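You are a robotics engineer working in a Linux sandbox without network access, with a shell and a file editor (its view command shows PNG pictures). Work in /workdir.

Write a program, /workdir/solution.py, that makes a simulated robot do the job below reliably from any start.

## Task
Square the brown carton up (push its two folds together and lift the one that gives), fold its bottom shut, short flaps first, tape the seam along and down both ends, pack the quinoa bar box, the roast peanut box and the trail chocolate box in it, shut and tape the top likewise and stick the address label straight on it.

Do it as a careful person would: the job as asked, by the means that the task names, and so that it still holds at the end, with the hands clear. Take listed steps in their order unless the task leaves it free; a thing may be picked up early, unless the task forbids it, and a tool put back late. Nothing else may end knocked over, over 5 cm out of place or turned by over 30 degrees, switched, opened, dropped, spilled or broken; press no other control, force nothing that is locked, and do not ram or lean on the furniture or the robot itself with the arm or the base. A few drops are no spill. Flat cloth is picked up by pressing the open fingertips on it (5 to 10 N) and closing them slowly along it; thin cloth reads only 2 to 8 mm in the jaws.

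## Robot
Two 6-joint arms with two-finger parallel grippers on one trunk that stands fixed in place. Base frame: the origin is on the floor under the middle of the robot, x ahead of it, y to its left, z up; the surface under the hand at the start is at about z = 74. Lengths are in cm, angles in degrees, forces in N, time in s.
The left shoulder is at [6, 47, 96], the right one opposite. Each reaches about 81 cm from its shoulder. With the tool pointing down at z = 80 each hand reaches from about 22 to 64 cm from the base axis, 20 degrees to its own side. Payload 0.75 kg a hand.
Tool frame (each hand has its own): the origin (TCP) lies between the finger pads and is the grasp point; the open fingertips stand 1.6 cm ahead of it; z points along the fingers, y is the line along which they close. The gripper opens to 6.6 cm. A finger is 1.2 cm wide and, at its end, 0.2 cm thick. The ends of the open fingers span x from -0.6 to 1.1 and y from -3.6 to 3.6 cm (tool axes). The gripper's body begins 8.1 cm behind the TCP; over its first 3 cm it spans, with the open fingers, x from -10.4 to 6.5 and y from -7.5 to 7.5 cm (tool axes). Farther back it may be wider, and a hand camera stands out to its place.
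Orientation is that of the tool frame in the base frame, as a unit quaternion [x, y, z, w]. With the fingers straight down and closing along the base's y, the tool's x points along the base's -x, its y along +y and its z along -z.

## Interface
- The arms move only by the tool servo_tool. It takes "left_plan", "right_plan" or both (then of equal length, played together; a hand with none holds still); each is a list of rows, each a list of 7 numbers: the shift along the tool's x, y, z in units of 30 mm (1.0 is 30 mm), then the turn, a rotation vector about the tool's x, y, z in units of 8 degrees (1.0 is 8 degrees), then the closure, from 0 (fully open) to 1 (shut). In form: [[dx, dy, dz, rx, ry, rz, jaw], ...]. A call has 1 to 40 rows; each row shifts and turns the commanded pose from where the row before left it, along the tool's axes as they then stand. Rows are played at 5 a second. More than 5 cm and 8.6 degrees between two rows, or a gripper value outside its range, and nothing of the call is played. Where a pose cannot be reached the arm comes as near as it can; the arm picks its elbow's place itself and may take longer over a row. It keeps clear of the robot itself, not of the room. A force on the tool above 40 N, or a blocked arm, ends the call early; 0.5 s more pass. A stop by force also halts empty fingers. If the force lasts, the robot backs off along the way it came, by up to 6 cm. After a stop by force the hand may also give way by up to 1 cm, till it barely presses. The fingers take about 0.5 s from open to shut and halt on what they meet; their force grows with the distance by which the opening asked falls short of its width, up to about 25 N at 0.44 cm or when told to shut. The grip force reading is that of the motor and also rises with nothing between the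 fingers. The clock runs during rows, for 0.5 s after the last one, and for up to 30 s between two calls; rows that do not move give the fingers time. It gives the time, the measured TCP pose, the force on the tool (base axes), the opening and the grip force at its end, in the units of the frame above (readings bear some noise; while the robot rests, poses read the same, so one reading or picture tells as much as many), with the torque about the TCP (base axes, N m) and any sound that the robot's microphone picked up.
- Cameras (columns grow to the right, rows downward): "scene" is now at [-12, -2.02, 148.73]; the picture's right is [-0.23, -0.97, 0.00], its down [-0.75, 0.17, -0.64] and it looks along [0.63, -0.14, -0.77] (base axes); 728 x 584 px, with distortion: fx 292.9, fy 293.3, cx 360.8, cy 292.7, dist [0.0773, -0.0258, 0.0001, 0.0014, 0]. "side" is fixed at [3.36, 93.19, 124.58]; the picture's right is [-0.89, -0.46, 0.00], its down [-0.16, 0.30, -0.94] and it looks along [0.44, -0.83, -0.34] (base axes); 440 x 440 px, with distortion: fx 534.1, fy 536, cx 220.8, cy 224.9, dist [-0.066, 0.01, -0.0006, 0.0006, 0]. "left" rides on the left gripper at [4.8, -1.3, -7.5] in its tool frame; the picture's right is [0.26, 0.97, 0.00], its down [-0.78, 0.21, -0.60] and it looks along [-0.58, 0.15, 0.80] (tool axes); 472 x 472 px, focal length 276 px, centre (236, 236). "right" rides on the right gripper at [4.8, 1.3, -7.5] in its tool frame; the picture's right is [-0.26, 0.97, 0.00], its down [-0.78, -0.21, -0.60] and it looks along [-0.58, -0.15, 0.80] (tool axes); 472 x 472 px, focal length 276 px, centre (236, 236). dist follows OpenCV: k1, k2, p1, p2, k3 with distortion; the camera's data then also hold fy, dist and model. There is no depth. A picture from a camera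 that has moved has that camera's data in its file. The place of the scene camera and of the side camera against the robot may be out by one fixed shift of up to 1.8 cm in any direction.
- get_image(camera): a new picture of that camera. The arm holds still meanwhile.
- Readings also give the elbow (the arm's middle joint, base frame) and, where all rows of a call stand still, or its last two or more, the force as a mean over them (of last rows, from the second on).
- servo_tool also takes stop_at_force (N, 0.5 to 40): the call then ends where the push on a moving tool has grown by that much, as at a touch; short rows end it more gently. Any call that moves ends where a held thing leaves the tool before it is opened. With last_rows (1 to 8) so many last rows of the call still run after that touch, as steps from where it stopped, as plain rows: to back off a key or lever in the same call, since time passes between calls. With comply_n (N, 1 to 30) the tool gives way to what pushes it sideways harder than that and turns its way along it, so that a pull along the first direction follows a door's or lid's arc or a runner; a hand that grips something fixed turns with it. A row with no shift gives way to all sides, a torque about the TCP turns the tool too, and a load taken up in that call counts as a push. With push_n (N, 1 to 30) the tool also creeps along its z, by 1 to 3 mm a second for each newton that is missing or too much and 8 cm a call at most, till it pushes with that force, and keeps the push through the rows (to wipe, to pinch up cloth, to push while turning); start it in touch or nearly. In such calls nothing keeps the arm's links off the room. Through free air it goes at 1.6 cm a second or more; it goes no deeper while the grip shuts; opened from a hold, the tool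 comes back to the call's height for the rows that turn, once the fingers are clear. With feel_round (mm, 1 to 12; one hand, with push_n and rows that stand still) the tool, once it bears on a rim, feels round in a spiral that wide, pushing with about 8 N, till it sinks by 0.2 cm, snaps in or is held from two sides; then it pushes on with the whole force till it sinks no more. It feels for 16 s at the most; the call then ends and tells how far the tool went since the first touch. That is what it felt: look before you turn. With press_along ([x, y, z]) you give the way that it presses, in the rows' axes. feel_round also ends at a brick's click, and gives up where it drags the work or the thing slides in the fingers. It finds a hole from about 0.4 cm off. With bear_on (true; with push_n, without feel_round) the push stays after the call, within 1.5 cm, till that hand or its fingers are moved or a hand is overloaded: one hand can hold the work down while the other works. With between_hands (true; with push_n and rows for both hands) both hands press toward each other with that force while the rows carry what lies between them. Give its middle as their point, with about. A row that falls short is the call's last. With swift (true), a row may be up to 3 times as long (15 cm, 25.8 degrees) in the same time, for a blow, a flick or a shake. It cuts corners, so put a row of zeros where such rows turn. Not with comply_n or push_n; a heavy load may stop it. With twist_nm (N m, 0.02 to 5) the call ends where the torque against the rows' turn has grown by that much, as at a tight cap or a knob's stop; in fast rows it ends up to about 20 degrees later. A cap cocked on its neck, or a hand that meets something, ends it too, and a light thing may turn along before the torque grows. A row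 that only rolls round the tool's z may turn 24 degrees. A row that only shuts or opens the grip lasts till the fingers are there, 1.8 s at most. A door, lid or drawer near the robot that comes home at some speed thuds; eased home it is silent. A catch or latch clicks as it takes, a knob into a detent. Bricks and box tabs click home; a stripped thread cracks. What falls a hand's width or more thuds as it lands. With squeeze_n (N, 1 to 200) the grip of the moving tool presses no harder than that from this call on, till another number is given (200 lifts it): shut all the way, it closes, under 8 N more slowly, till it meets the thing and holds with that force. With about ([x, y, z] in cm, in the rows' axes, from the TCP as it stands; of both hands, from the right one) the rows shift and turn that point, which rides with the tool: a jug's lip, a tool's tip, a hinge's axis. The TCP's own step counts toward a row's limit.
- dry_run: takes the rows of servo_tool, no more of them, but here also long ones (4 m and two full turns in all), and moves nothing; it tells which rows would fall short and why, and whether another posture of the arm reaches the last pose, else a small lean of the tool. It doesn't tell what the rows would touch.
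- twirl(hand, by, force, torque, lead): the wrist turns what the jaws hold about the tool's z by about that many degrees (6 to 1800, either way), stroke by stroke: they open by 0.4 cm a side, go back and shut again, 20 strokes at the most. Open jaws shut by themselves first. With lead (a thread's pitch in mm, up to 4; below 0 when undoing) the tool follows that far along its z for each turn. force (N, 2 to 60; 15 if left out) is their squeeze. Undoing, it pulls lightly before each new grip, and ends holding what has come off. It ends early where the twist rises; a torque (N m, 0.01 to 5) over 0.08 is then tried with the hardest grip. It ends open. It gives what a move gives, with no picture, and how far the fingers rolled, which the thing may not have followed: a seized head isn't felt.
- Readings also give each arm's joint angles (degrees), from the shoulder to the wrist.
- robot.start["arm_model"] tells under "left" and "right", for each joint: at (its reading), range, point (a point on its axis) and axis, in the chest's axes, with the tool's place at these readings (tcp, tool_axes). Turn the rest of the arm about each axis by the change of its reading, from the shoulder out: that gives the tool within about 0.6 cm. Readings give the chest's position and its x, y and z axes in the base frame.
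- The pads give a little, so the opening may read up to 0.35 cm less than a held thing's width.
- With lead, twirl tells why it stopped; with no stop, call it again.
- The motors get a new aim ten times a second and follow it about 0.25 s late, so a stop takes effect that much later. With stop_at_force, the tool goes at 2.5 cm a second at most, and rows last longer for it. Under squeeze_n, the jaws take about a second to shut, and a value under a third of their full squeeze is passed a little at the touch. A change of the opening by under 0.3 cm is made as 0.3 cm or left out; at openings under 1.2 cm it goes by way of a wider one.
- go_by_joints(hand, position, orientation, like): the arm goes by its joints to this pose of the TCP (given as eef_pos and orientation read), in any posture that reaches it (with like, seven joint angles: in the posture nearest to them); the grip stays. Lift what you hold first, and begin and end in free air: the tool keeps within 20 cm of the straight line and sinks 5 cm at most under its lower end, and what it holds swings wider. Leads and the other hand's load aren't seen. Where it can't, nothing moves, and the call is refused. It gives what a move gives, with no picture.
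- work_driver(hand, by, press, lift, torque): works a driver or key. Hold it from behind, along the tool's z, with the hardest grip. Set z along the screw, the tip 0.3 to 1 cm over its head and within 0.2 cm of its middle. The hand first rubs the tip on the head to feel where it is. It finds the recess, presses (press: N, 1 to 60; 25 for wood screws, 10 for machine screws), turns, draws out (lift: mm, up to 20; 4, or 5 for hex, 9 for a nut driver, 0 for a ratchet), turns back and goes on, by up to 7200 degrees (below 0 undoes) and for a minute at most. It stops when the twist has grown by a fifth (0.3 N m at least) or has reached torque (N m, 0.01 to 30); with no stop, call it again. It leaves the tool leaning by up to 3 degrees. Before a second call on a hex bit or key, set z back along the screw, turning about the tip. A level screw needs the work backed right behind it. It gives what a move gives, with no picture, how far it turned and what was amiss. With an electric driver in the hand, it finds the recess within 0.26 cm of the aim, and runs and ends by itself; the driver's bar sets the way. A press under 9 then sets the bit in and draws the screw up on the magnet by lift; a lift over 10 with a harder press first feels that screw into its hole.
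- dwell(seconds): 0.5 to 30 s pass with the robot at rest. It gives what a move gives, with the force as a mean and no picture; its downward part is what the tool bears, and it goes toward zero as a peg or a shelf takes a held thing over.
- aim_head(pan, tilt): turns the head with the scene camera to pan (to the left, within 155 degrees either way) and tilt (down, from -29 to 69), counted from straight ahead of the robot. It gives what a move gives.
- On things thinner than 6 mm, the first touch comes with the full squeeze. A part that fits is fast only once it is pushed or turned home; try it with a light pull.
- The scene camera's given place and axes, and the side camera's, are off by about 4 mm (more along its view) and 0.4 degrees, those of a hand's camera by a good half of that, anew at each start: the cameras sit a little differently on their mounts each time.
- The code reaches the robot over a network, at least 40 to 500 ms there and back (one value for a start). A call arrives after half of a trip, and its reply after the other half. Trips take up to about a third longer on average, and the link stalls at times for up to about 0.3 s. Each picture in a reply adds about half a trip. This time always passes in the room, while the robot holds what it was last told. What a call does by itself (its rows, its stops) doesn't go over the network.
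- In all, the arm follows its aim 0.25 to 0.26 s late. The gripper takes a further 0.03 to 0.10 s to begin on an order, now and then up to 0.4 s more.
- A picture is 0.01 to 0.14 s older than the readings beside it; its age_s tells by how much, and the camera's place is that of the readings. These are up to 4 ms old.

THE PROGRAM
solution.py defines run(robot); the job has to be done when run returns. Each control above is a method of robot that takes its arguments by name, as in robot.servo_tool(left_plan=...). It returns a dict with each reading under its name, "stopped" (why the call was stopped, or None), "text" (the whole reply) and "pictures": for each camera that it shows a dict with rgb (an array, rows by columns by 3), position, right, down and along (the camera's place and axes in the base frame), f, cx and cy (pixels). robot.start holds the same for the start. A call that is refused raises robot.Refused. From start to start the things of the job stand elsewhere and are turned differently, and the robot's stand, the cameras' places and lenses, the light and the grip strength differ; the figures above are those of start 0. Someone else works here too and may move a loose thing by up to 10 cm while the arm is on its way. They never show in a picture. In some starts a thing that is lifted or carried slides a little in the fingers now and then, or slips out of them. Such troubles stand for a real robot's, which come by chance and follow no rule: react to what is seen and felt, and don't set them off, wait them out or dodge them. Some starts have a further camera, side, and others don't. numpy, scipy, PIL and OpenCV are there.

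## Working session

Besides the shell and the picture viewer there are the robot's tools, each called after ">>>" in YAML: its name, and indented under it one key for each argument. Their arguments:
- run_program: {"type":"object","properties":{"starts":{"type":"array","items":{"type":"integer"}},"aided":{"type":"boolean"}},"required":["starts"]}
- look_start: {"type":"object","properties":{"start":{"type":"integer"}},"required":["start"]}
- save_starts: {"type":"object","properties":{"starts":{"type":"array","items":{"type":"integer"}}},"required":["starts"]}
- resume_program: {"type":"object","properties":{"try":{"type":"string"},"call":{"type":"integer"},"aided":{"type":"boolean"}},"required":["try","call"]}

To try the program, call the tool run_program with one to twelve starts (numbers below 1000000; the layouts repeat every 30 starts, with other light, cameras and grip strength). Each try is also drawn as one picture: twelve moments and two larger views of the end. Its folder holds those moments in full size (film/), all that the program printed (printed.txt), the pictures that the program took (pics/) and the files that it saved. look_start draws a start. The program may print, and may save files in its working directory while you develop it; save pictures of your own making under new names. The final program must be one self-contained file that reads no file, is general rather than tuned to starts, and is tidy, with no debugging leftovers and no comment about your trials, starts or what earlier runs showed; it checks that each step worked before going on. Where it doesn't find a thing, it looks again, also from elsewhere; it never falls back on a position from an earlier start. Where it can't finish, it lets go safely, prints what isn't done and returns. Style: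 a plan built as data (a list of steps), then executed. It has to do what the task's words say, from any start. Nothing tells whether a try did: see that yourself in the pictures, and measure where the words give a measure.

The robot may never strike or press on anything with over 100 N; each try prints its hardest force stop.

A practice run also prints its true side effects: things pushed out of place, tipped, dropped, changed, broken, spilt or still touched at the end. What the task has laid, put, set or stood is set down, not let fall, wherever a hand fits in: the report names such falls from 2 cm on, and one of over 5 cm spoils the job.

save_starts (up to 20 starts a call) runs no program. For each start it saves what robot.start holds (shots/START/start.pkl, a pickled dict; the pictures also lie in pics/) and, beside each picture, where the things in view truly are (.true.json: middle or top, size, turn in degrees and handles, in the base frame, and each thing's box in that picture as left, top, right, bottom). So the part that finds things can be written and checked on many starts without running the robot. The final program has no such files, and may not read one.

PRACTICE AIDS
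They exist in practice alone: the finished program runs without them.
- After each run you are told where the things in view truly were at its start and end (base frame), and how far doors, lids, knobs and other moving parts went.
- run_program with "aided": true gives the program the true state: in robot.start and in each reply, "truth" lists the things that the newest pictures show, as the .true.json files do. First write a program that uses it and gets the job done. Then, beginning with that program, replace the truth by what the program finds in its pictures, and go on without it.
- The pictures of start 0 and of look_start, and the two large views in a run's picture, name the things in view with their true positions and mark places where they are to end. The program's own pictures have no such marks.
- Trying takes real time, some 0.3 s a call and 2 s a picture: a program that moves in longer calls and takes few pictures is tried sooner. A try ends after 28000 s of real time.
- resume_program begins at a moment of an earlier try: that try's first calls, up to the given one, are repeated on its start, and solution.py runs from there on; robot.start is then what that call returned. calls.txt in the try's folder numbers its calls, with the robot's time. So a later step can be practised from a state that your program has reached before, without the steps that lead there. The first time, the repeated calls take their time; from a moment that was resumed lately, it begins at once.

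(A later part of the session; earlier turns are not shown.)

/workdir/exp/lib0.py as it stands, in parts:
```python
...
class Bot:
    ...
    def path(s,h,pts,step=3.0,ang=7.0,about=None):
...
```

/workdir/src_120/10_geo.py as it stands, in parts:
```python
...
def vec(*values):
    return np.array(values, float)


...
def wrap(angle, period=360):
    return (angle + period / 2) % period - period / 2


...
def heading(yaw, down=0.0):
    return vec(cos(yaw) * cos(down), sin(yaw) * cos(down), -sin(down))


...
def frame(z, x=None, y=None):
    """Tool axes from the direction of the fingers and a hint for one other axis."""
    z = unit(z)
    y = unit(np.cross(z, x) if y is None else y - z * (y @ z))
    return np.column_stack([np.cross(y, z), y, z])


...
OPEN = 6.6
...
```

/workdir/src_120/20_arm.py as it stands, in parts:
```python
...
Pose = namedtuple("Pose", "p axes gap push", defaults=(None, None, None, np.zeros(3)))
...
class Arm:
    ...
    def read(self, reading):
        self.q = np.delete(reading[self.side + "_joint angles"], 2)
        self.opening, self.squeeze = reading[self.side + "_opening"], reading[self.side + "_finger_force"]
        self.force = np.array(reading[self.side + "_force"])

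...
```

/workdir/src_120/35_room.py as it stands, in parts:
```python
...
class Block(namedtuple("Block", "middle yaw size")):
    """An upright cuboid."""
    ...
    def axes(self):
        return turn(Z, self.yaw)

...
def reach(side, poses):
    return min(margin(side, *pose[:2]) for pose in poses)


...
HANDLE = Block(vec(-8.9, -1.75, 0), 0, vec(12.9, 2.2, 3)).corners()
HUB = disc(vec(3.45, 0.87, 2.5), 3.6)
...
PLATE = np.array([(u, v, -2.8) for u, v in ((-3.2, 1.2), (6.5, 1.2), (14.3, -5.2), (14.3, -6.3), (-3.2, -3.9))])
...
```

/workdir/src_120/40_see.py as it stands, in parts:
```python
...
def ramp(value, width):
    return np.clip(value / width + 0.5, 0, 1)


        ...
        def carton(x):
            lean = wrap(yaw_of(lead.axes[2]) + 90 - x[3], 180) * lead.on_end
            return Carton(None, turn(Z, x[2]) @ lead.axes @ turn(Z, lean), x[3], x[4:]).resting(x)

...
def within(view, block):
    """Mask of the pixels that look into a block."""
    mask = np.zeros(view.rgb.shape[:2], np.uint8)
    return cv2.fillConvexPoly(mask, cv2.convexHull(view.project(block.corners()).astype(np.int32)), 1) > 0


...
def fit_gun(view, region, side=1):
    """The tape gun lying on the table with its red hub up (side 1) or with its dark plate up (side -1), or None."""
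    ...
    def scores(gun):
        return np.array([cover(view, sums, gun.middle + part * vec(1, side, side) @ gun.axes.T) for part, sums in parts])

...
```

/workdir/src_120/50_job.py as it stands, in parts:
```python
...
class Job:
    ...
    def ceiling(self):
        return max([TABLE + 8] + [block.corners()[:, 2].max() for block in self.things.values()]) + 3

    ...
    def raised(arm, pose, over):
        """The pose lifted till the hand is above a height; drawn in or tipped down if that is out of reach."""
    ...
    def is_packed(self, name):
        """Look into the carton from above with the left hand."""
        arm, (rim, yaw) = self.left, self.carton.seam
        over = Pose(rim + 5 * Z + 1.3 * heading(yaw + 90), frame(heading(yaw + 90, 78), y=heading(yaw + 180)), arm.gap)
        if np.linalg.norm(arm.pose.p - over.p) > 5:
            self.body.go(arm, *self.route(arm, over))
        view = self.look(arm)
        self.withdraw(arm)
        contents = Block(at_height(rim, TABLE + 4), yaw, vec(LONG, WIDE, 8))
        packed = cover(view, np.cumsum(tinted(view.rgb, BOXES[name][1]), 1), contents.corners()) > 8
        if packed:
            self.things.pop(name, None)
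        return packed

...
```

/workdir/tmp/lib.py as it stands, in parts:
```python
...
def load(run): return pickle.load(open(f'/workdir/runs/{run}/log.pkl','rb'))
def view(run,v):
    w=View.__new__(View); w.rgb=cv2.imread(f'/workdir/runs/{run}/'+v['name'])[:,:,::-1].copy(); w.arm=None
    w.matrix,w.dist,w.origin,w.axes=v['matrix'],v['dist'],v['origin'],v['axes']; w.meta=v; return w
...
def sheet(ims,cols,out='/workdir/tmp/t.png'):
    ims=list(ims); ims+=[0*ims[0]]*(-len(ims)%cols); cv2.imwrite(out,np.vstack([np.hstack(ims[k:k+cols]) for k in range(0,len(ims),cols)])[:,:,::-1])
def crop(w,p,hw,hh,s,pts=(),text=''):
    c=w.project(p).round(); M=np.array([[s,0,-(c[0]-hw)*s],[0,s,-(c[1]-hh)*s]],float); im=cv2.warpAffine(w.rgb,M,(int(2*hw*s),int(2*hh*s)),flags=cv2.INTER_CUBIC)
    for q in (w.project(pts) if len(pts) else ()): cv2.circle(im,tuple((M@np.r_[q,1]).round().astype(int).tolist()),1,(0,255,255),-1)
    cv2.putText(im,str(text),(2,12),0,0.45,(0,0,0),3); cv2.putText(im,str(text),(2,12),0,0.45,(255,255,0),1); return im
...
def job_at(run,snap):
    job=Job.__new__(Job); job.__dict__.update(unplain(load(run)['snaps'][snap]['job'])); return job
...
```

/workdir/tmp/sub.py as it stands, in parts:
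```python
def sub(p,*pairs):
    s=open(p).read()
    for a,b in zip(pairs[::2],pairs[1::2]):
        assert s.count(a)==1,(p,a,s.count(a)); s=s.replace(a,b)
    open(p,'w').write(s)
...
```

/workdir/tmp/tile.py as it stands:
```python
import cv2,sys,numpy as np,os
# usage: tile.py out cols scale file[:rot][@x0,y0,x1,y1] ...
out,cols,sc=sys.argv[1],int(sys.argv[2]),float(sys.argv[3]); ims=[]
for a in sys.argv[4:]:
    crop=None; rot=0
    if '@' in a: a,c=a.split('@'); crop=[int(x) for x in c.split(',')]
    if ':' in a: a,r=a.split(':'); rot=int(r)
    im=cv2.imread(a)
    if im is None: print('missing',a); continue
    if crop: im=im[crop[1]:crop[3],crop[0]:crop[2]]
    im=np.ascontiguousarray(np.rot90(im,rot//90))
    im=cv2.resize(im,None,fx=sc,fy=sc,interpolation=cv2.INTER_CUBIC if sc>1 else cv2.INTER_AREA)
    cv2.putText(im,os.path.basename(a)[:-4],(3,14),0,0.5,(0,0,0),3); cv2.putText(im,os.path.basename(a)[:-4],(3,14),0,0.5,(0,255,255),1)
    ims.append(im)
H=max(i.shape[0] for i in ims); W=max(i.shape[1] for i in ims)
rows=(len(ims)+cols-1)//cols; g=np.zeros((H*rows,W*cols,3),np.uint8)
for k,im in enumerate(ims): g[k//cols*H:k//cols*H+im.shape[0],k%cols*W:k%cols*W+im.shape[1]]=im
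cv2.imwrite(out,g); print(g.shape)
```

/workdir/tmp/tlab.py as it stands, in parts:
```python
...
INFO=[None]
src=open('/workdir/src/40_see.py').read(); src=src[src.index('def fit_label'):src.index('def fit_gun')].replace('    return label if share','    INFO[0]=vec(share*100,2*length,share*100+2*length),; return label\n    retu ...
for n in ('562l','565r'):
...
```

```bash
cd /workdir; R=runs/120_start660; python3 tmp/tile.py tmp/a.png 4 1.0 $R/233s.png@230,60,700,530 $R/242s.png@230,60,700,530 $R/245l.png $R/247l.png $R/249l.png $R/252r.png $R/254r.png $R/256r.png; sed -n 200,260p src/40_see.py; cat > tmp/q.py <<'E'
from lib import *
L=load('120_start660')
for v in L['views']:
    n=int(v['name'][:3])
    if 222<n<258: print(v['name'],v['truth'].get('red tape gun'))
E
cd tmp; python3 q.py | cut -c1-300
```

```text
(944, 1888, 3)


def fit_label(view, around):
    """The label on its grey feeder, sought round a spot, or None: all along its outline it is lighter than what lies outside, and no bluer."""
    light, outline = np.log(blur(view.rgb, 0.6) + 20), np.vstack(np.linspace(SQUARE, np.roll(SQUARE, 1, 0), 9)[1:-1])
    spots = around + np.array([(x, y, 0) for x, y in product(np.arange(-17, 17, 0.7), repeat=2)])

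    def lead(yaw):
        inner, outer = (sample(light, view.project(spots[:, None] + outline * (LABEL[:2] / 2 + out) @ turn(Z, yaw).T[:2])).T for out in (-0.7, 0.8))
        red, green, blue = inner - outer
        shares = (ramp(green - 0.04, 0.05) * ramp(0.1 + red - blue, 0.1) * ramp(inner[2] - 4.9, 0.2)).mean(0)
        return shares.max(), Block(spots[shares.argmax()], yaw, LABEL)

    share, label = max(map(lead, range(-60, 61, 6)), key=lambda fit: fit[0])
    edges = edge_length(view, label.middle)
    length, label = best_fit(lambda label: edges(label.panels()[:1]), [label], 0.4)
    return label if share + length / 50 > 0.95 else None


def fit_gun(view, region, side=1):
    """The tape gun lying on the table with its red hub up (side 1) or with its dark plate up (side -1), or None."""
    red, (_, saturation, brightness) = tinted(view.rgb, RED) * region, colours(view.rgb)
    dark = ramp(0.18 - saturation * brightness, 0.06) * ramp(0.22 - abs(brightness - 0.36), 0.06) * region
    reds, darks, partly_red = np.cumsum([red - 0.5, dark - 0.5, red - 0.3], 2)      # the rest of the gun may hide half of its handle
    parts = ((HANDLE, partly_red), (HUB, reds) if side > 0 else (PLATE, darks))
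    guesses = [Block(at_height(spot - turn(Z, yaw) @ (part.mean(0) * vec(1, side, 0)), TABLE + GUN[2] / 2), yaw, GUN)
               for spot, part, yaw in product(patches(view, red > 0.5, TABLE + GUN[2]), (HUB, HANDLE), range(-180, 180, 8))]

    def scores(gun):
        return np.array([cover(view, sums, gun.middle + part * vec(1, side, side) @ gun.axes.T) for part, sums in parts])

    _, gun = best_fit(lambda gun: scores(gun).sum(), guesses, 0.4)
    return gun if gun and (scores(gun) > (2 if view.arm is None else 10, 6)).all() else None


def fit_held_gun(view, middle, axes):
    """Where the gun truly is in the hand, near where it is thought to be: its middle, its axes and how well it was seen."""
    _, saturation, brightness = colours(view.rgb)
    known = np.maximum(ramp(brightness - 0.55, 0.1), ramp(saturation - 0.4, 0.1) * ramp(brightness - 0.15, 0.05)).astype(np.float32)
    red = tinted(view.rgb, RED)

    def contrast(image, sigma):
        return np.cumsum(known * (image - blur(image * known, sigma) / (blur(known, sigma) + 1e-3)), 1)

    def placed(x):
        turned = axes @ turn(np.r_[0, x[3:]])
        return middle + axes @ (GUN_GRIP + x[:3]) - turned @ GUN_GRIP, turned

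    def score(x):
        place, turned = placed(x)
        return sum(cover(view, sums, place + part @ turned.T) for part, sums in parts) - ((x / vec(1.5, 0.6, 0.6, 12, 4)) ** 2).sum()

    x = np.zeros(5)
    for sigma, step in ((9, 1.0), (3, 0.25)):
        vivid, reds = contrast(2 * saturation.clip(0.3), sigma), contrast(red, sigma)
        parts = (ROLL, vivid), (BAND, 2 * vivid), (HUB, reds)
        x = max((x + vec(0, 0, 0, pivot * step, 0) for pivot in range(-9, 19, 3)), key=score)
        best, x = climb(score, x, step * vec(0.6, 0.6, 0.6, 2, 2), 3)
    return *placed(x), best


223s.png None
225r.png None
233s.png {'name': 'red tape gun', 'centre': [54.9, -29.3, 107.7], 'size': [30.7, 12.5, 5.8], 'yaw': 158.0, 'tilt': 86, 'foot_top_z': [91.1, 124.3], 'handles': [[55.9, -29.2, 117.2]]}
235strouble.png None
241s.png {'name': 'red tape gun', 'centre': [56.8, -49.5, 76.7], 'size': [30.7, 12.5, 5.8], 'yaw': 126.0, 'tilt': 176, 'foot_top_z': [72.7, 80.8], 'handles': [[60.9, -58.1, 76.1]]}
242s.png {'name': 'red tape gun', 'centre': [56.8, -49.5, 76.7], 'size': [30.7, 12.5, 5.8], 'yaw': 126.0, 'tilt': 176, 'foot_top_z': [72.7, 80.8], 'handles': [[60.9, -58.1, 76.1]]}
243s.png {'name': 'red tape gun', 'centre': [56.8, -49.5, 76.7], 'size': [30.7, 12.5, 5.8], 'yaw': 126.0, 'tilt': 176, 'foot_top_z': [72.7, 80.8], 'handles': [[60.9, -58.1, 76.1]]}
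245l.png {'name': 'red tape gun', 'centre': [56.8, -49.5, 76.7], 'size': [30.7, 12.5, 5.8], 'yaw': 126.0, 'tilt': 176, 'foot_top_z': [72.7, 80.8], 'handles': [[60.9, -58.1, 76.1]]}
247l.png {'name': 'red tape gun', 'centre': [56.8, -49.5, 76.7], 'size': [30.7, 12.5, 5.8], 'yaw': 126.0, 'tilt': 176, 'foot_top_z': [72.7, 80.8], 'handles': [[60.9, -58.1, 76.1]]}
249l.png {'name': 'red tape gun', 'centre': [56.8, -49.5, 76.7], 'size': [30.7, 12.5, 5.8], 'yaw': 126.0, 'tilt': 176, 'foot_top_z': [72.7, 80.8], 'handles': [[60.9, -58.1, 76.1]]}
252r.png None
254r.png None
256r.png None
```

View /workdir/tmp/a.png

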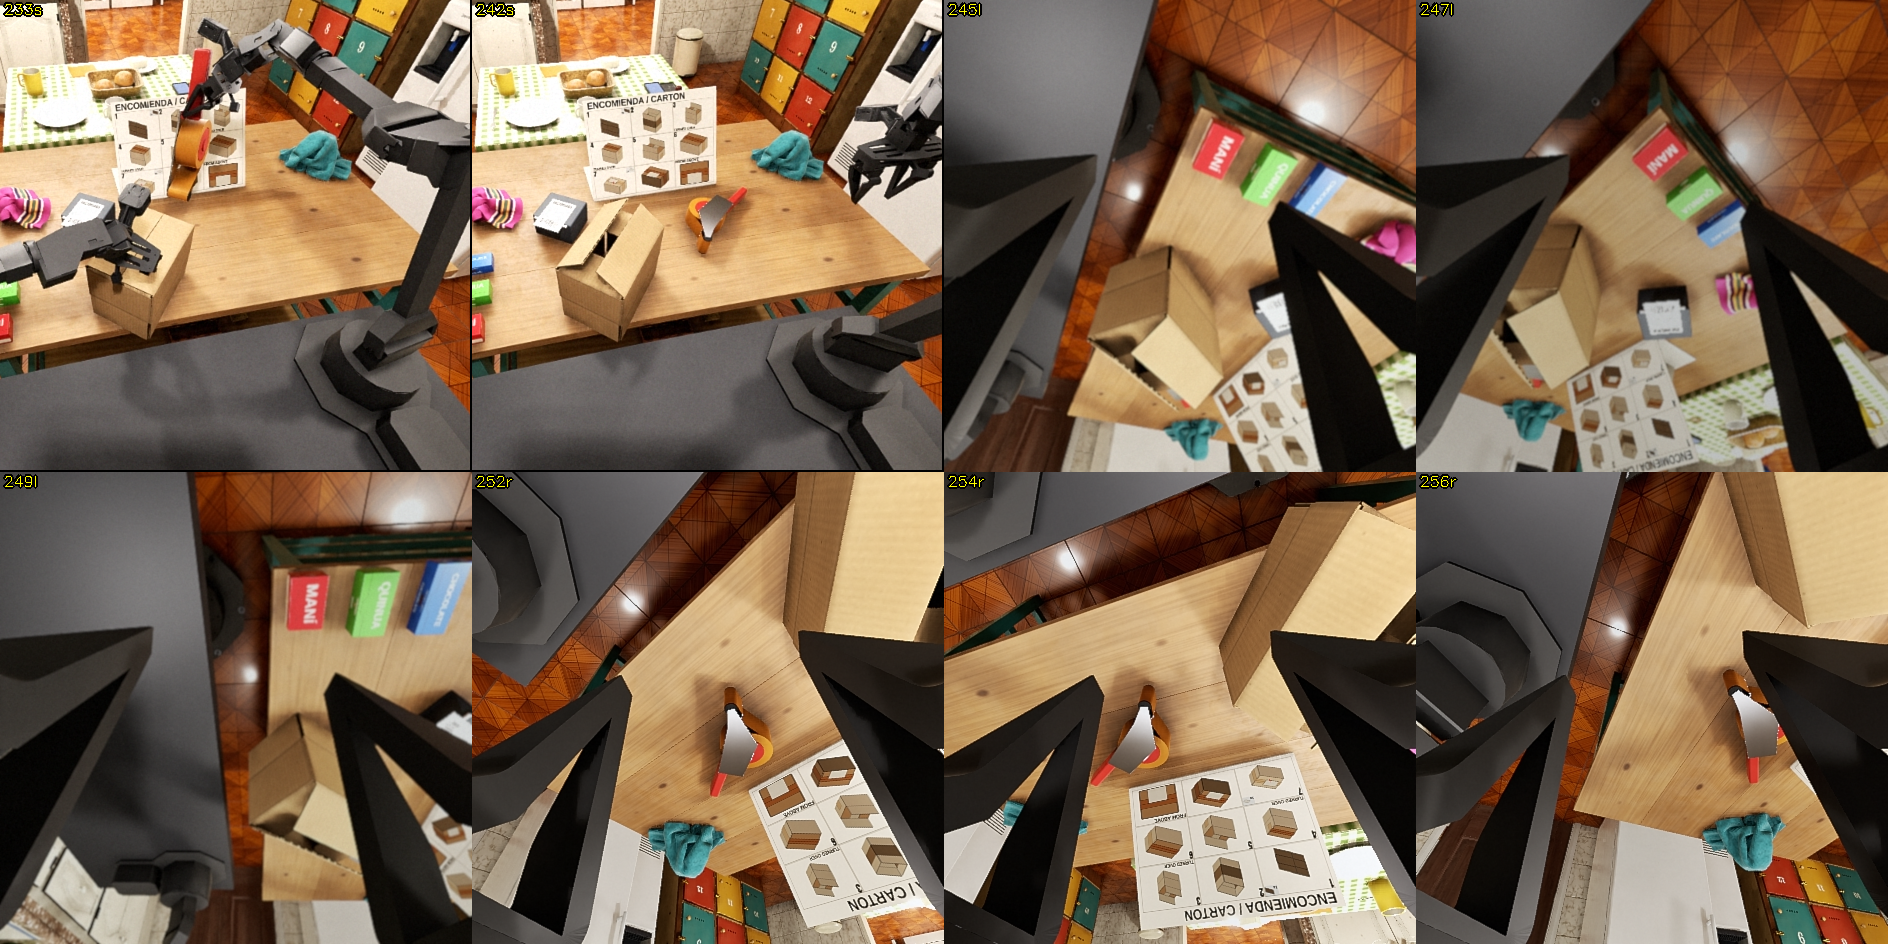

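```bash
cd /workdir; cat > tmp/q.py <<'E'
from lib import *
S=[]
for d in sorted(glob.glob('/workdir/runs/*/log.pkl')):
    run=d.split('/')[-2]
    if int(run.split('_')[0])<85: continue
    try: L=load(run)
    except Exception: continue
    last=None
    for v in L['views']:
        g=v['truth'].get('red tape gun') or (last if v['side']=='right' else None); last=g or last
        if g and g['tilt']>150 and g['centre'][2]<79 and v.get('world',{}).get('corner') is not None and 'trouble' not in v['name']:
            S.append((run,v,g))
seen=set(); out=[]
for run,v,g in S:
    key=(run.split('_')[1],tuple(np.round(g['centre'][:2])),v['side'],tuple((v['axes'][:,2]*5).round()))
    if key not in seen: seen.add(key); out.append((run,v,g))
pickle.dump(out,open('plate.pkl','wb')); print(len(S),len(out))
E
cat > tmp/tp.py <<'E'
from lib import *
ims=[]
for run,v,g in pickle.load(open('plate.pkl','rb')):
    w=view(run,v); w.arm=v['side']; c=v['world']['corner']; region=within(w,Block(c+vec(32,-70,2),0,vec(64,96,4)))
    a=fit_gun(w,region,1); b=fit_gun(w,region,-1)
    print(run,v['name'],g['centre'],g['yaw'],'HUB' if a else '', None if b is None else ((b.middle-g['centre']),round(wrap(b.yaw-g['yaw']))))
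E
cd tmp; python3 q.py; python3 tp.py
```

```text
38 12
085_start13 324s.png [56.3, -48.3, 76.7] 167.0  (array([-0.2, -0. ,  0.2]), -2)
087_start13 342r.png [56.3, -48.3, 76.7] 167.0 HUB None
087_start13 410r.png [67.0, -35.0, 76.8] 75.0 HUB None
116_start373 529s.png [58.2, -65.3, 76.7] 144.0  None
116_start373 548r.png [58.2, -65.4, 76.7] 143.0 HUB None
120_start660 241s.png [56.8, -49.5, 76.7] 126.0  None
120_start660 245l.png [56.8, -49.5, 76.7] 126.0  None
120_start660 247l.png [56.8, -49.5, 76.7] 126.0  None
120_start660 249l.png [56.8, -49.5, 76.7] 126.0  None
120_start660 252r.png [56.8, -49.5, 76.7] 126.0  None
120_start660 254r.png [56.8, -49.5, 76.7] 126.0  None
120_start660 256r.png [56.8, -49.5, 76.7] 126.0  None
```

```bash
cd /workdir; cat > tmp/e.py <<'E'
from sub import sub
sub('/workdir/src/40_see.py','''    dark = ramp(0.18 - saturation * brightness, 0.06) * ramp(0.22 - abs(brightness - 0.36), 0.06) * region
    reds, darks, partly_red = np.cumsum([red - 0.5, dark - 0.5, red - 0.3], 2)      # the rest of the gun may hide half of its handle
    parts = ((HANDLE, partly_red), (HUB, reds) if side > 0 else (PLATE, darks))
''','''    grey = ramp(0.18 - saturation * brightness, 0.06) * np.interp(brightness, [0.11, 0.17, 0.55, 0.8], [0, 1, 1, 0.8]) * region     # it may glare
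    reds, greys, partly_red = np.cumsum([red - 0.5, grey - 0.5, red - 0.3], 2)      # the rest of the gun may hide half of its handle
    parts = ((HANDLE, partly_red), (HUB, reds) if side > 0 else (PLATE, greys))
''','or with its dark plate up','or with its grey plate up')
E
cat > tmp/tp.py <<'E'
from lib import *
import lib
src=open('/workdir/src/40_see.py').read(); src=src[src.index('def fit_gun'):src.index('def fit_held_gun')]
exec(src.replace('return gun if gun and','return gun, gun and scores(gun), gun if gun and'))
ims=[]
for run,v,g in pickle.load(open('plate.pkl','rb')):
    w=view(run,v); w.arm=v['side']; c=v['world']['corner']; region=within(w,Block(c+vec(32,-70,2),0,vec(64,96,4)))
    a=fit_gun(w,region,1); b,s,ok=fit_gun(w,region,-1)
    print(run,v['name'],g['centre'],g['yaw'],'HUB' if a[2] else '',a[1], None if b is None else ((b.middle-g['centre']),round(wrap(b.yaw-g['yaw']))),s,bool(ok))
    ims.append(crop(w,vec(*g['centre']),70,70,2,() if b is None else b.middle+np.r_[HANDLE,PLATE]*vec(1,-1,-1)@b.axes.T,v['name']))
sheet(ims,6)
E
cd tmp; python3 e.py; python3 tp.py
```

```text
085_start13 324s.png [56.3, -48.3, 76.7] 167.0  [0.3 2.2] (array([-0.2, -0. ,  0.2]), -2) [10.1 23.4] True
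087_start13 342r.png [56.3, -48.3, 76.7] 167.0 HUB [25.7 19.3] (array([ 23.9, -10.3,   0.2]), -124) [ 9.5 18.3] False
087_start13 410r.png [67.0, -35.0, 76.8] 75.0 HUB [25.5 19.1] (array([ 11.7, -24.5,   0.1]), -36) [ 9.4 17.5] False
116_start373 529s.png [58.2, -65.3, 76.7] 144.0  [ 6.  -7.3] (array([-0.5, -0.5,  0.2]), -3) [ 5.6 14.6] True
116_start373 548r.png [58.2, -65.4, 76.7] 143.0 HUB [25.4 19.2] (array([-8.1, -2.2,  0.2]), 37) [24.6 -6.2] False
120_start660 241s.png [56.8, -49.5, 76.7] 126.0  [ 3.  -5.3] (array([ 0.7, -0.3,  0.2]), -3) [ 7.7 20.5] True
120_start660 245l.png [56.8, -49.5, 76.7] 126.0  [-2.7 -6.2] (array([  8.6, -19.8,   0.2]), 168) [-3.5  1.2] False
120_start660 247l.png [56.8, -49.5, 76.7] 126.0  [-0.2 -4.3] (array([  7. , -19.5,   0.2]), 163) [-1.   6.7] False
120_start660 249l.png [56.8, -49.5, 76.7] 126.0  None None None False
120_start660 252r.png [56.8, -49.5, 76.7] 126.0  [ 0.4 -3.9] (array([ 0.8, -0.1,  0.2]), -3) [ 5.2 24.4] False
120_start660 254r.png [56.8, -49.5, 76.7] 126.0  [ 3.1 -6. ] (array([ 0.8, -0.2,  0.2]), -3) [ 7.  24.6] False
120_start660 256r.png [56.8, -49.5, 76.7] 126.0  [ 0.3 -4.7] (array([ 1. , -0.2,  0.2]), -3) [ 4.6 26.2] False
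```

View /workdir/tmp/t.png

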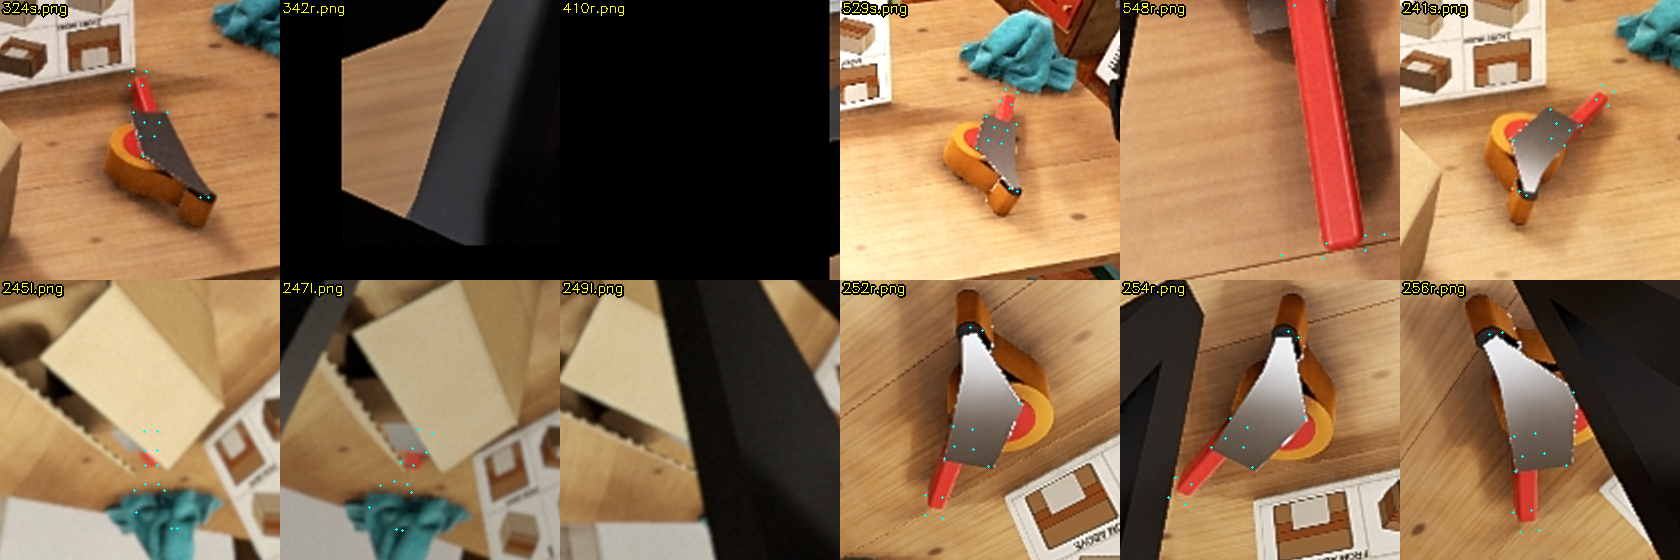

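```bash
cd /workdir; cat > tmp/e.py <<'E'
from sub import sub
sub('/workdir/src/40_see.py','''    return gun if gun and (scores(gun) > (2 if view.arm is None else 10, 6)).all() else None
''','''    enough = (2, 6) if view.arm is None else (10, 6) if side > 0 else (3, 20)
    return gun if gun and (scores(gun) > enough).all() else None
''')
E
cat > tmp/q.py <<'E'
from lib import *
for d in sorted(glob.glob('/workdir/runs/120_*')+glob.glob('/workdir/runs/118_*')):
    run=os.path.basename(d)
    try: job=job_at(run,'18')
    except KeyError: continue
    rim,yaw=job.carton.seam; o=[]
    for up,ac,p in ((5,1.3,78),(4,1,69),(4,1,74),(5,0,74),(5,-1,78)):
        over=Pose(rim+up*Z+ac*heading(yaw+90),frame(heading(yaw+90,p),y=heading(yaw+180)),OPEN)
        hi=Job.raised(namedtuple('A','side')('left'),over,job.ceiling())
        o.append((round(reach('left',[over])),round(reach('left',[hi]))))
    print(run,job.corner[:2],rim[:2],round(yaw),o)
E
cd tmp; python3 e.py; python3 q.py; cd ..; sed -n 75,200p src/20_arm.py; sed -n 95,108p runs/120_start319/notes.txt | cut -c1-140
```

```text
118_start607 [32.2 35.8] [38.6  2.1] 176 [(27, 27), (31, 35), (29, 32), (31, 34), (31, 33)]
118_start611 [33.2 35.2] [39.7  2.2] 175 [(25, 23), (29, 33), (27, 30), (29, 32), (29, 31)]
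118_start612 [33.  35.5] [38.8  2.2] 177 [(27, 27), (31, 35), (29, 32), (31, 34), (31, 33)]
118_start613 [33. 25.] [38.8 -1.8] 174 [(18, 3), (24, 24), (21, 15), (23, 20), (23, 18)]
118_start614 [33.  35.5] [39.8  1.9] 176 [(25, 22), (29, 33), (27, 29), (29, 31), (29, 31)]
118_start615 [32.5 36. ] [38.7  1.9] 177 [(26, 26), (30, 34), (28, 31), (30, 33), (30, 33)]
118_start618 [27.5 31.2] [35.1 -1.8] 174 [(24, 20), (29, 32), (26, 28), (28, 31), (28, 30)]
118_start619 [27.8 20.2] [35.1 -5.5] 172 [(12, 11), (21, 17), (17, 5), (20, 12), (19, 9)]
118_start620 [32.8 36. ] [38.9  2.1] 173 [(26, 26), (30, 34), (28, 31), (30, 33), (30, 32)]
118_start633 [33. 35.] [39.5  2.3] 175 [(26, 25), (30, 34), (28, 31), (30, 33), (29, 32)]
118_start637 [32.5 35.5] [38.7  1.9] 178 [(26, 26), (31, 35), (29, 32), (31, 34), (30, 33)]
120_start310 [32.8 35.5] [38.9  1.9] 177 [(26, 25), (30, 34), (28, 31), (30, 33), (30, 32)]
120_start319 [27.8 20.2] [35.6 -5.7] 173 [(8, 7), (20, 15), (16, 11), (19, 9), (18, 5)]
120_start408 [27.2 31. ] [34.6 -1.9] 170 [(24, 20), (28, 32), (26, 28), (28, 31), (28, 30)]
120_start612 [33.  35.5] [39.5  2.2] 176 [(25, 24), (30, 33), (28, 30), (30, 32), (29, 32)]
120_start618 [27.5 31.2] [35.4 -1.5] 173 [(24, 20), (28, 32), (26, 28), (28, 31), (28, 30)]
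120_start633 [33. 35.] [39.4  1.8] 177 [(25, 23), (29, 33), (27, 30), (29, 32), (29, 31)]
120_start661 [32.2 25.5] [38.4 -0.6] 175 [(21, 14), (26, 30), (24, 23), (26, 27), (26, 25)]
120_start662 [32.5 34.8] [38.2  1.7] 180 [(27, 27), (31, 35), (29, 32), (31, 34), (31, 34)]
120_start663 [32.8 35.2] [39.1  2.6] 175 [(27, 27), (31, 35), (29, 32), (31, 34), (30, 33)]
120_start664 [32.5 35.2] [38.7  2.2] 175 [(27, 27), (31, 35), (29, 32), (31, 34), (30, 33)]
120_start73 [32.8 24.8] [39.2 -1.9] 175 [(16, 10), (23, 22), (20, 13), (22, 18), (22, 15)]
                for q in np.linspace(a, b, int(abs(b - a).max() / 6) + 2)[1:]]

    def leg(self, start, end):
        """Waypoints between two poses: on a straight line if the joints can follow it, else joint by joint."""
        q0, q1 = inverse(self.side, *start[:2]), inverse(self.side, *end[:2])
        count = int(max(abs(q1 - q0).max() / 12, np.linalg.norm(end.p - start.p) / 6)) + 2
        shares, spin = np.linspace(0, 1, count + 1), turn_of(start.axes.T @ end.axes)
        curved = [Pose(*forward(self.side, q0 + (q1 - q0) * t), end.gap) for t in shares]
        straight = [Pose(start.p + (end.p - start.p) * t, start.axes @ turn(spin, t) if np.linalg.norm(spin) < 20 else pose.axes, end.gap)
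                    for t, pose in zip(shares, curved)]
        joints = np.array([inverse(self.side, *pose[:2]) for pose in straight])
        fits = reach(self.side, straight) > min(reach(self.side, [start, end]) - 1, 0) and abs(np.diff(joints, axis=0)).max() < 30
        return (straight if fits else curved)[1:-1] + [end]


class Body:
    """Moves one or both arms through waypoints."""

    def __init__(self, robot):
        self.robot, self.sounds, self.stirred = robot, "", True
        self.left, self.right = self.arms = Arm("left", robot.start), Arm("right", robot.start)

    def move(self, paths, step=3.0, swing=6.0, free=True, alarms=2, **options):
        """Play {arm: waypoints} in step with each other.  Give free=False for a move that begins in contact.

        The move goes on after so many false alarms of force from a nearly straight arm.
        """
        for arm in paths:
            if free:
                arm.settle()
        tracks = {arm: [arm.goal] for arm in paths}
        for k in range(max(map(len, paths.values()))):
            legs = {}
            for arm, path in paths.items():
                a, b = tracks[arm][-1], path[min(k, len(path) - 1)]
                b = Pose(*(old if new is None else new for old, new in zip(a, b)))
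                legs[arm] = a, b, turn_of(a.axes.T @ b.axes)
            count = int(max(max(np.linalg.norm(b.p - a.p) / step, np.linalg.norm(w) / swing,
                                np.linalg.norm(b.push - a.push) / 3) for a, b, w in legs.values()) + 0.95) or 1
            for arm, (a, b, w) in legs.items():
                tracks[arm] += [Pose(a.p + (b.p - a.p) * t, a.axes @ turn(w, t), b.gap, a.push + (b.push - a.push) * t)
                                for t in np.arange(1, count + 1) / count]
        for arm, track in tracks.items():
            if reach(arm.side, track) < min(reach(arm.side, [arm.pose, arm.goal]) - 1, -2.5):
                raise Trouble(f"the {arm.side} arm cannot reach that far")
        for k in range(1, len(next(iter(tracks.values()))), 40):
            plans = {arm.side + "_plan": [arm.row(pose) for pose in track[k:k + 40]] for arm, track in tracks.items()}
            elbows = {arm: arm.q[2] for arm in paths}
            stopped = self.note(self.robot.servo_tool(**plans, **options))["stopped"]
            if stopped:
                rest = {arm: [arm.goal] for arm in self.arms}
                for arm in self.arms:
                    arm.settle()
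                alarm = re.search(r"row (\d+) \((\w+) hand\): the force", stopped)
                if not (alarm and alarms and any(arm.side == alarm[2] and min(elbows[arm], arm.q[2]) < STRAIGHT for arm in paths)):
                    raise Trouble("the move was stopped: " + stopped)
                rest.update({arm: track[k + int(alarm[1]) - 1:] or track[-1:] for arm, track in tracks.items()})
                return self.move(rest, min(step, 1.0), swing, alarms=alarms - 1, **options)

    def insist(self, paths, normal=None, **options):
        """Play waypoints one by one, each time making up for the lag so far."""
        for stage in zip(*paths.values()):
            self.move({arm: [pose] for arm, pose in zip(paths, stage)}, free=False, **options)
            for arm in paths:
                arm.stiffen(normal)

    def relax(self):
        for arm in self.arms:
            arm.strain = np.zeros(6)

    def go(self, arm, *path, **options):
        self.move({arm: path}, **options)

    def fly(self, goals):
        """Take {arm: pose} through free air."""
        self.move({arm: arm.leg(arm.pose, pose) for arm, pose in goals.items()})

    def wait(self, seconds):
        self.note(self.robot.dwell(seconds=seconds))

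    def note(self, reply):
        for arm in self.arms:
            arm.read(reply)
        self.sounds, self.stirred = self.sounds + str(reply.get("heard") or ""), True
        return reply

#357 -- 18 pack the trail chocolate box
#358 carton [35.8 -6.7 79.3] yaw -8 wall 87 q 0.53 [-28. -37.   4.  -1.] T [36.3, 1.2, 79.2] -7.0 90 ft=-30
#364 TROUBLE the move was stopped: stopped in row 4 (left hand): the held thing left the tool; the commanded pose is now the measured one [(
#371 carton [35.8 -6.7 79.3] yaw -8 wall 87 q 0.53 [-28. -38.   4.  -1.] T [36.3, 1.2, 79.2] -7.0 90 ft=-30
#371 TROUBLE the left arm cannot reach that far [('pack', 'if self.attempt and self.is_packed(name):'), ('is_packed', 'self.body.go(arm, *se
#378 carton [35.8 -6.7 79.3] yaw -8 wall 87 q 0.52 [-28. -37.   4.  -1.] T [36.3, 1.2, 79.2] -7.0 90 ft=-30
#378 TROUBLE the left arm cannot reach that far [('pack', 'if self.attempt and self.is_packed(name):'), ('is_packed', 'self.body.go(arm, *se
#385 carton [35.8 -6.7 79.3] yaw -8 wall 87 q 0.53 [-28. -37.   4.  -1.] T [36.3, 1.2, 79.2] -7.0 90 ft=-30
#393 carton [35.  -5.5 79.3] yaw -7 wall 87 q 0.51 [-28. -37.   4.  -0.] T [35.3, 2.4, 79.2] -7.0 90 ft=-30
#409 -- 19 raise the top flaps
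#410 carton [35.  -5.5 79.3] yaw -7 wall 87 q 0.51 [-27. -38.   4.  -0.] T [35.3, 2.4, 79.2] -7.0 90 ft=-30
#414   hold L lag[-0.2 -0.3  0. ] F[-1.  5. -2.] R lag[-0.1  0.   0.1] F[-3. -5. -2.] T [35.5, 2.5, 79.2] -6.0 90 bt=8 ft=5 lw=87 bb=90 rw=8
#420 carton [35.  -5.3 79.3] yaw -7 wall 88 q 0.43 [-11. -10.   4.  -0.] T [35.4, 2.5, 79.2] -7.0 90 ft=-9
#420 -- 20 fold the top's right short flap
```

```bash
cd /workdir; cat > tmp/e.py <<'E'
from sub import sub
sub('/workdir/src/50_job.py','''        over = Pose(rim + 5 * Z + 1.3 * heading(yaw + 90), frame(heading(yaw + 90, 78), y=heading(yaw + 180)), arm.gap)
''','''        over = max((Pose(rim + 5 * Z + 1.3 * heading(yaw + 90), frame(heading(yaw + 90, pitch), y=heading(yaw + 180)), arm.gap)
                    for pitch in (78, 73, 68)), key=lambda pose: min(reach("left", [pose]), 14))
''')
E
cd tmp; python3 e.py; cd ..; python3 tmp/mk.py one 120_start660 13 13
```

```text
resume 120_start660 call 218
```

>>> resume_program:
  try: "120_start660"
  call: 218
  aided: true

```text
start 660: the program ran to its end; ended at 1090 s after 166 calls; force stops 1, the hardest at 40 N; side effects: none; picture: runs/121_start660/film.png
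truly, at the start (base frame, cm): brown carton middle [43.7, -30.6, 74.2], turned -99.0 degrees; quinoa bar box middle [35.8, -8.7, 75.9], turned -24.0 degrees; brown carton inside top [39.3, -29.9, 81.8], turned -99.0 degrees; roast peanut box middle [36.1, 1.1, 76.0], turned 1.0 degrees; trail chocolate box middle [47.6, -3.7, 75.5], turned -84.0 degrees; address label middle [59.8, -2.3, 81.5], turned -124.0 degrees; brown carton back bottom flap middle [32.7, -44.0, 75.1], turned to 0.0 degrees (shut 90.0, open 0.0); brown carton back wall middle [41.4, -45.4, 75.1], turned to 178.0 degrees (shut 90.0, open 0.0); brown carton right bottom flap middle [32.5, -47.5, 74.4], turned to -0.0 degrees (shut 90.0, open 0.0); brown carton front bottom flap middle [35.0, -29.2, 74.2], turned to 0.0 degrees (shut 90.0, open 0.0); brown carton left bottom flap middle [35.9, -25.8, 74.8], turned to 0.0 degrees (shut 90.0, open 0.0); brown carton back top flap middle [50.2, -46.7, 75.1], turned to 0.0 degrees (shut 90.0, open 0.0); brown carton left wall middle [44.3, -27.1, 74.8], turned to 2.0 degrees (shut 90.0, open 0.0); brown carton front top flap middle [52.5, -31.9, 74.2], turned to 0.0 degrees (shut 90.0, open 0.0); brown carton left top flap middle [52.7, -28.4, 74.8], turned to 0.0 degrees (shut 90.0, open 0.0); red tape gun middle [52.6, -70.8, 76.9], turned -12.0 degrees
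truly, at the end (base frame, cm): brown carton middle [41.8, -7.4, 86.6], turned 142.0 degrees; quinoa bar box middle [41.7, 20.6, 75.9], turned -90.0 degrees; brown carton inside top [37.1, -13.4, 91.1], turned 142.0 degrees; roast peanut box middle [32.1, 21.3, 76.0], turned -89.0 degrees; trail chocolate box middle [51.4, 20.8, 75.5], turned -90.0 degrees; address label middle [59.8, -2.3, 81.5], turned -124.0 degrees; red tape gun middle [53.3, -53.6, 78.9], turned 113.0 degrees
truly, parts that move: brown carton back bottom flap turns from 90 (shut) to 0 (open) degrees: 0 at the start, -22.3 to 90.4 on the way, 90.3 at the end; brown carton back wall turns from 90 (shut) to 0 (open) degrees: 178 at the start, 45 to 178 on the way, 91.8 at the end; brown carton right bottom flap turns from 90 (shut) to 0 (open) degrees: -0 at the start, -0 to 151.3 on the way, 91.6 at the end; brown carton front bottom flap turns from 90 (shut) to 0 (open) degrees: 0 at the start, -20.4 to 90.5 on the way, 90.4 at the end; brown carton left bottom flap turns from 90 (shut) to 0 (open) degrees: 0 at the start, 0 to 151.7 on the way, 93.2 at the end; brown carton back top flap turns from 90 (shut) to 0 (open) degrees: 0 at the start, 0 to 3 on the way, 0.3 at the end; brown carton left wall turns from 90 (shut) to 0 (open) degrees: 2 at the start, 2 to 135 on the way, 88.2 at the end; brown carton front top flap turns from 90 (shut) to 0 (open) degrees: 0 at the start, -1.6 to 2.6 on the way, 1 at the end
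#235 13 check_tape TROUBLE the move was stopped: stopped in row 9 (left hand): the force on the tool passed its limit at 40 N (the readings are from after the stop); the command
#322 13 check_tape TROUBLE the move was stopped: stopped in row 18 (right hand): the held thing left the tool; the commanded pose is now the measured one
#355 13 check_tape TROUBLE the tape gun was not found
#378 13 check_tape TROUBLE the tape gun was not found
GAVE UP tape the bottom the tape gun was not found
end at call 384 13 check_tape
```

```bash
cd /workdir; R=runs/121_start660; grep -v " carton \[" $R/notes.txt | cut -c1-330 | sed 's/  */ /g' | head -8;  grep -v " carton \[" $R/notes.txt | cut -c1-150 | sed 's/  */ /g' | tail -24; ls $R/*.png | xargs -n1 basename | tr '\n' ' '; cat > tmp/q.py <<'E'
from lib import *
L=load('121_start660'); last=None
for v in L['views']:
    g=v['truth'].get('red tape gun')
    if g and g!=last and g['centre'][2]<82: print(v['name'],g); last=g
E
cd tmp; python3 q.py | cut -c1-300
```

```text
#218 -- 13 tape the bottom
#233 (-13.8, 3.0, -15.0, -90.0) roller [-15.3 -0. 3. ] true [-14.7 1.4 3.3] [-5. -1. -6.] 2.18 
#234 gauge [-0.1 0.1 1.5] q 11
#235 TROUBLE the move was stopped: stopped in row 9 (left hand): the force on the tool passed its limit at 40 N (the readings are from after the stop); the commanded pose is now the measured one [('new', 'r = old(*a, **k)'), ('go', 'self.body.go(self.arm, *[self.roll(*spot) for spot in spots]'), ('go', 'self.move({arm: path}, **
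#287 (-13.8, 3.0, -15.0, -90.0) roller [-15. 0. 3.] true [-14.6 2.7 3.8] [-6. -1. -7.] 2.18 thud
#288 gauge [-0.7 -0.1 2.3] q 10
#289 (-13.3, -4.2, -25.0, -90.0) roller [-14.8 0.1 -4.4] true [-14.1 0.5 -4.2] [ 0. -0. -3.] 2.18 
#290 (-11.3, -4.2, -25.0, -90.0, 0.0) roller [-12.9 -0. -4.7] true [-12.4 0.2 -4.7] [ 7. 0. -4.] 2.18 
#296 gauge [ 0.3 -0.3 -0. ] q 8
#298 (-10.2, 0.8, 0.0, 0.0, 0.0) roller [-10.2 -0.1 2. ] true [-9.7 -0.2 2. ] [-2. -0. -5.] 2.18 
#299 (-10.2, 0.0, 0.0, 0.0, 12.0) roller [-10.4 -0.2 1.2] true [-9.5 -0.2 1.2] [ 3. 0. 15.] 2.18 rip
#300 (-10.2, 0.0, 0.0, 0.0, 12.0) roller [-10.4 -0.2 1.2] true [-9.5 -0.2 1.2] [ 2. -1. 12.] 2.18 
#301 (-7.6, 0.0, 2.7, 0.0, 12.0) roller [-8. 0.6 0.9] true [-7.3 0.6 1.1] [3. 0. 7.] 2.18 rip
#302 (-5.2, 0.0, 5.5, 0.0, 12.0) roller [-5.4 0.1 0.8] true [-4.7 0. 1.2] [3. 0. 6.] 2.18 rip
#303 (-2.8, 0.0, 8.3, 0.0, 12.0) roller [-2.9 0.2 0.7] true [-2.1 0.3 1.2] [3. 1. 8.] 2.18 rip
#305 gauge [ 0.2 -0.1 -0.1] q 7
#306 (-0.3, 0.0, 12.6, 0.0, 12.0) roller [-0.3 0.1 0.8] true [0.5 0.3 1.2] [ 1. -1. 3.] 2.18 rip, rip
#307 (2.3, 0.0, 17.1, 0.0, 12.0) roller [ 2.1 -0.2 0.7] true [ 2.7 -0.1 1.2] [-0. -2. 5.] 2.18 rip
#308 (4.9, 0.0, 22.9, 0.0, 12.0) roller [ 4.6 -0.2 0.8] true [5.3 0. 1.2] [ 1. -2. 6.] 2.18 rip
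#309 (7.5, 0.0, 31.2, 0.0, 12.0) roller [ 7.8 -0. 0.8] true [8.4 0.3 1.2] [ 1. -4. 4.] 2.18 rip, rip
#310 (10.1, 0.0, 39.3, 0.0, 12.0) roller [10.5 -0.1 0.8] true [11.2 0.4 1.2] [ 1. -5. 2.] 2.18 rip
#311 (12.5, 0.0, 50.0) 0.5 roller [13.8 0.3 0.9] true [14.7 0.7 1.2] [ 0. -4. -5.] 2.18 
#313 (12.2, 0.0, 56.0, 90.0) 0.5 roller [14.1 0.3 -0.7] true [15.2 0.7 -0.6] [-1. 4. -5.] 2.18 
#314 (11.8, -1.9, 62.0, 90.0) 0.5 roller [13.3 0.1 -1.6] true [14.3 0.5 -1.3] [ 0. -1. -3.] 2.18 
#315 (11.3, -1.9, 62.0, 90.0, 0.0) 0.5 roller [12.4 0.4 -1.7] true [13.3 0.8 -1.5] [ 1. -4. -4.] 2.18 
#316 (11.3, -1.9, 62.0, 90.0, 7.0) 0.5 roller [12.2 0.5 -1.9] true [13.3 1. -1.8] [-3. 1. -2.] 2.18 rip
#317 (11.3, -5.7, 62.0, 90.0, 0.0) 0.5 roller [12.4 0.4 -6.3] true [13.8 0.9 -6.5] [ 1. -2. -4.] 2.21 rip
#318 (11.8, -4.0, 36.0, 90.0) 0.5 roller [12.9 0.5 -4.4] true [14.3 0.8 -4.3] [ 0. -4. -6.] 2.21 snap
#319 (0.0, 8.0, 10.0) 0.5 roller [-0.2 0.5 8.9] true [0.7 0.5 9.3] [-0. 0. -7.] 2.18 
#322 TROUBLE the move was stopped: stopped in row 18 (right hand): the held thing left the tool; the commanded pose is now the measured one [('tape', 
#355 TROUBLE the tape gun was not found [('carry_out', 'action(job, *arguments)'), ('lay_gun_ready', '(gun, side), home = self.find_gun(), self.home')
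#378 TROUBLE the tape gun was not found [('carry_out', 'action(job, *arguments)'), ('lay_gun_ready', '(gun, side), home = self.find_gun(), self.home')
219s.png 220s.png 223s.png 224s.png 226r.png 234s.png 236strouble.png 242s.png 243s.png 250s.png 251s.png 253l.png 255l.png 257l.png 260r.png 262r.png 273s.png 274s.png 277s.png 278s.png 280r.png 288s.png 296s.png 305s.png 323strouble.png 329s.png 330s.png 340s.png 341s.png 343l.png 345l.png 347l.png 350r.png 352r.png 354r.png 356strouble.png 362s.png 363s.png 364s.png 366l.png 368l.png 370l.png 373r.png 375r.png 377r.png 379strouble.png film.png 219s.png {'name': 'red tape gun', 'centre': [52.6, -70.8, 76.9], 'size': [30.7, 12.5, 5.8], 'yaw': -12.0, 'tilt': 0, 'foot_top_z': [74.0, 79.8], 'handles': [[43.1, -70.5, 76.9]]}
273s.png {'name': 'red tape gun', 'centre': [50.9, -70.6, 76.9], 'size': [30.7, 12.5, 5.8], 'yaw': -10.0, 'tilt': 0, 'foot_top_z': [74.0, 79.8], 'handles': [[41.4, -70.6, 76.9]]}
340s.png {'name': 'red tape gun', 'centre': [53.3, -53.6, 78.9], 'size': [30.7, 12.5, 5.8], 'yaw': 113.0, 'tilt': 90, 'foot_top_z': [67.6, 90.3], 'handles': [[56.9, -62.2, 77.2]]}
```

```bash
cd /workdir; R=runs/121_start660; C=@290,140,600,420; python3 tmp/tile.py tmp/a.png 4 1.5 $R/236strouble.png$C $R/251s.png$C $R/260r.png@80,100,390,380 $R/262r.png@80,100,390,380 $R/323strouble.png$C $R/340s.png$C $R/350r.png@80,100,390,380 $R/352r.png@80,100,390,380
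```

```text
(840, 1860, 3)
```

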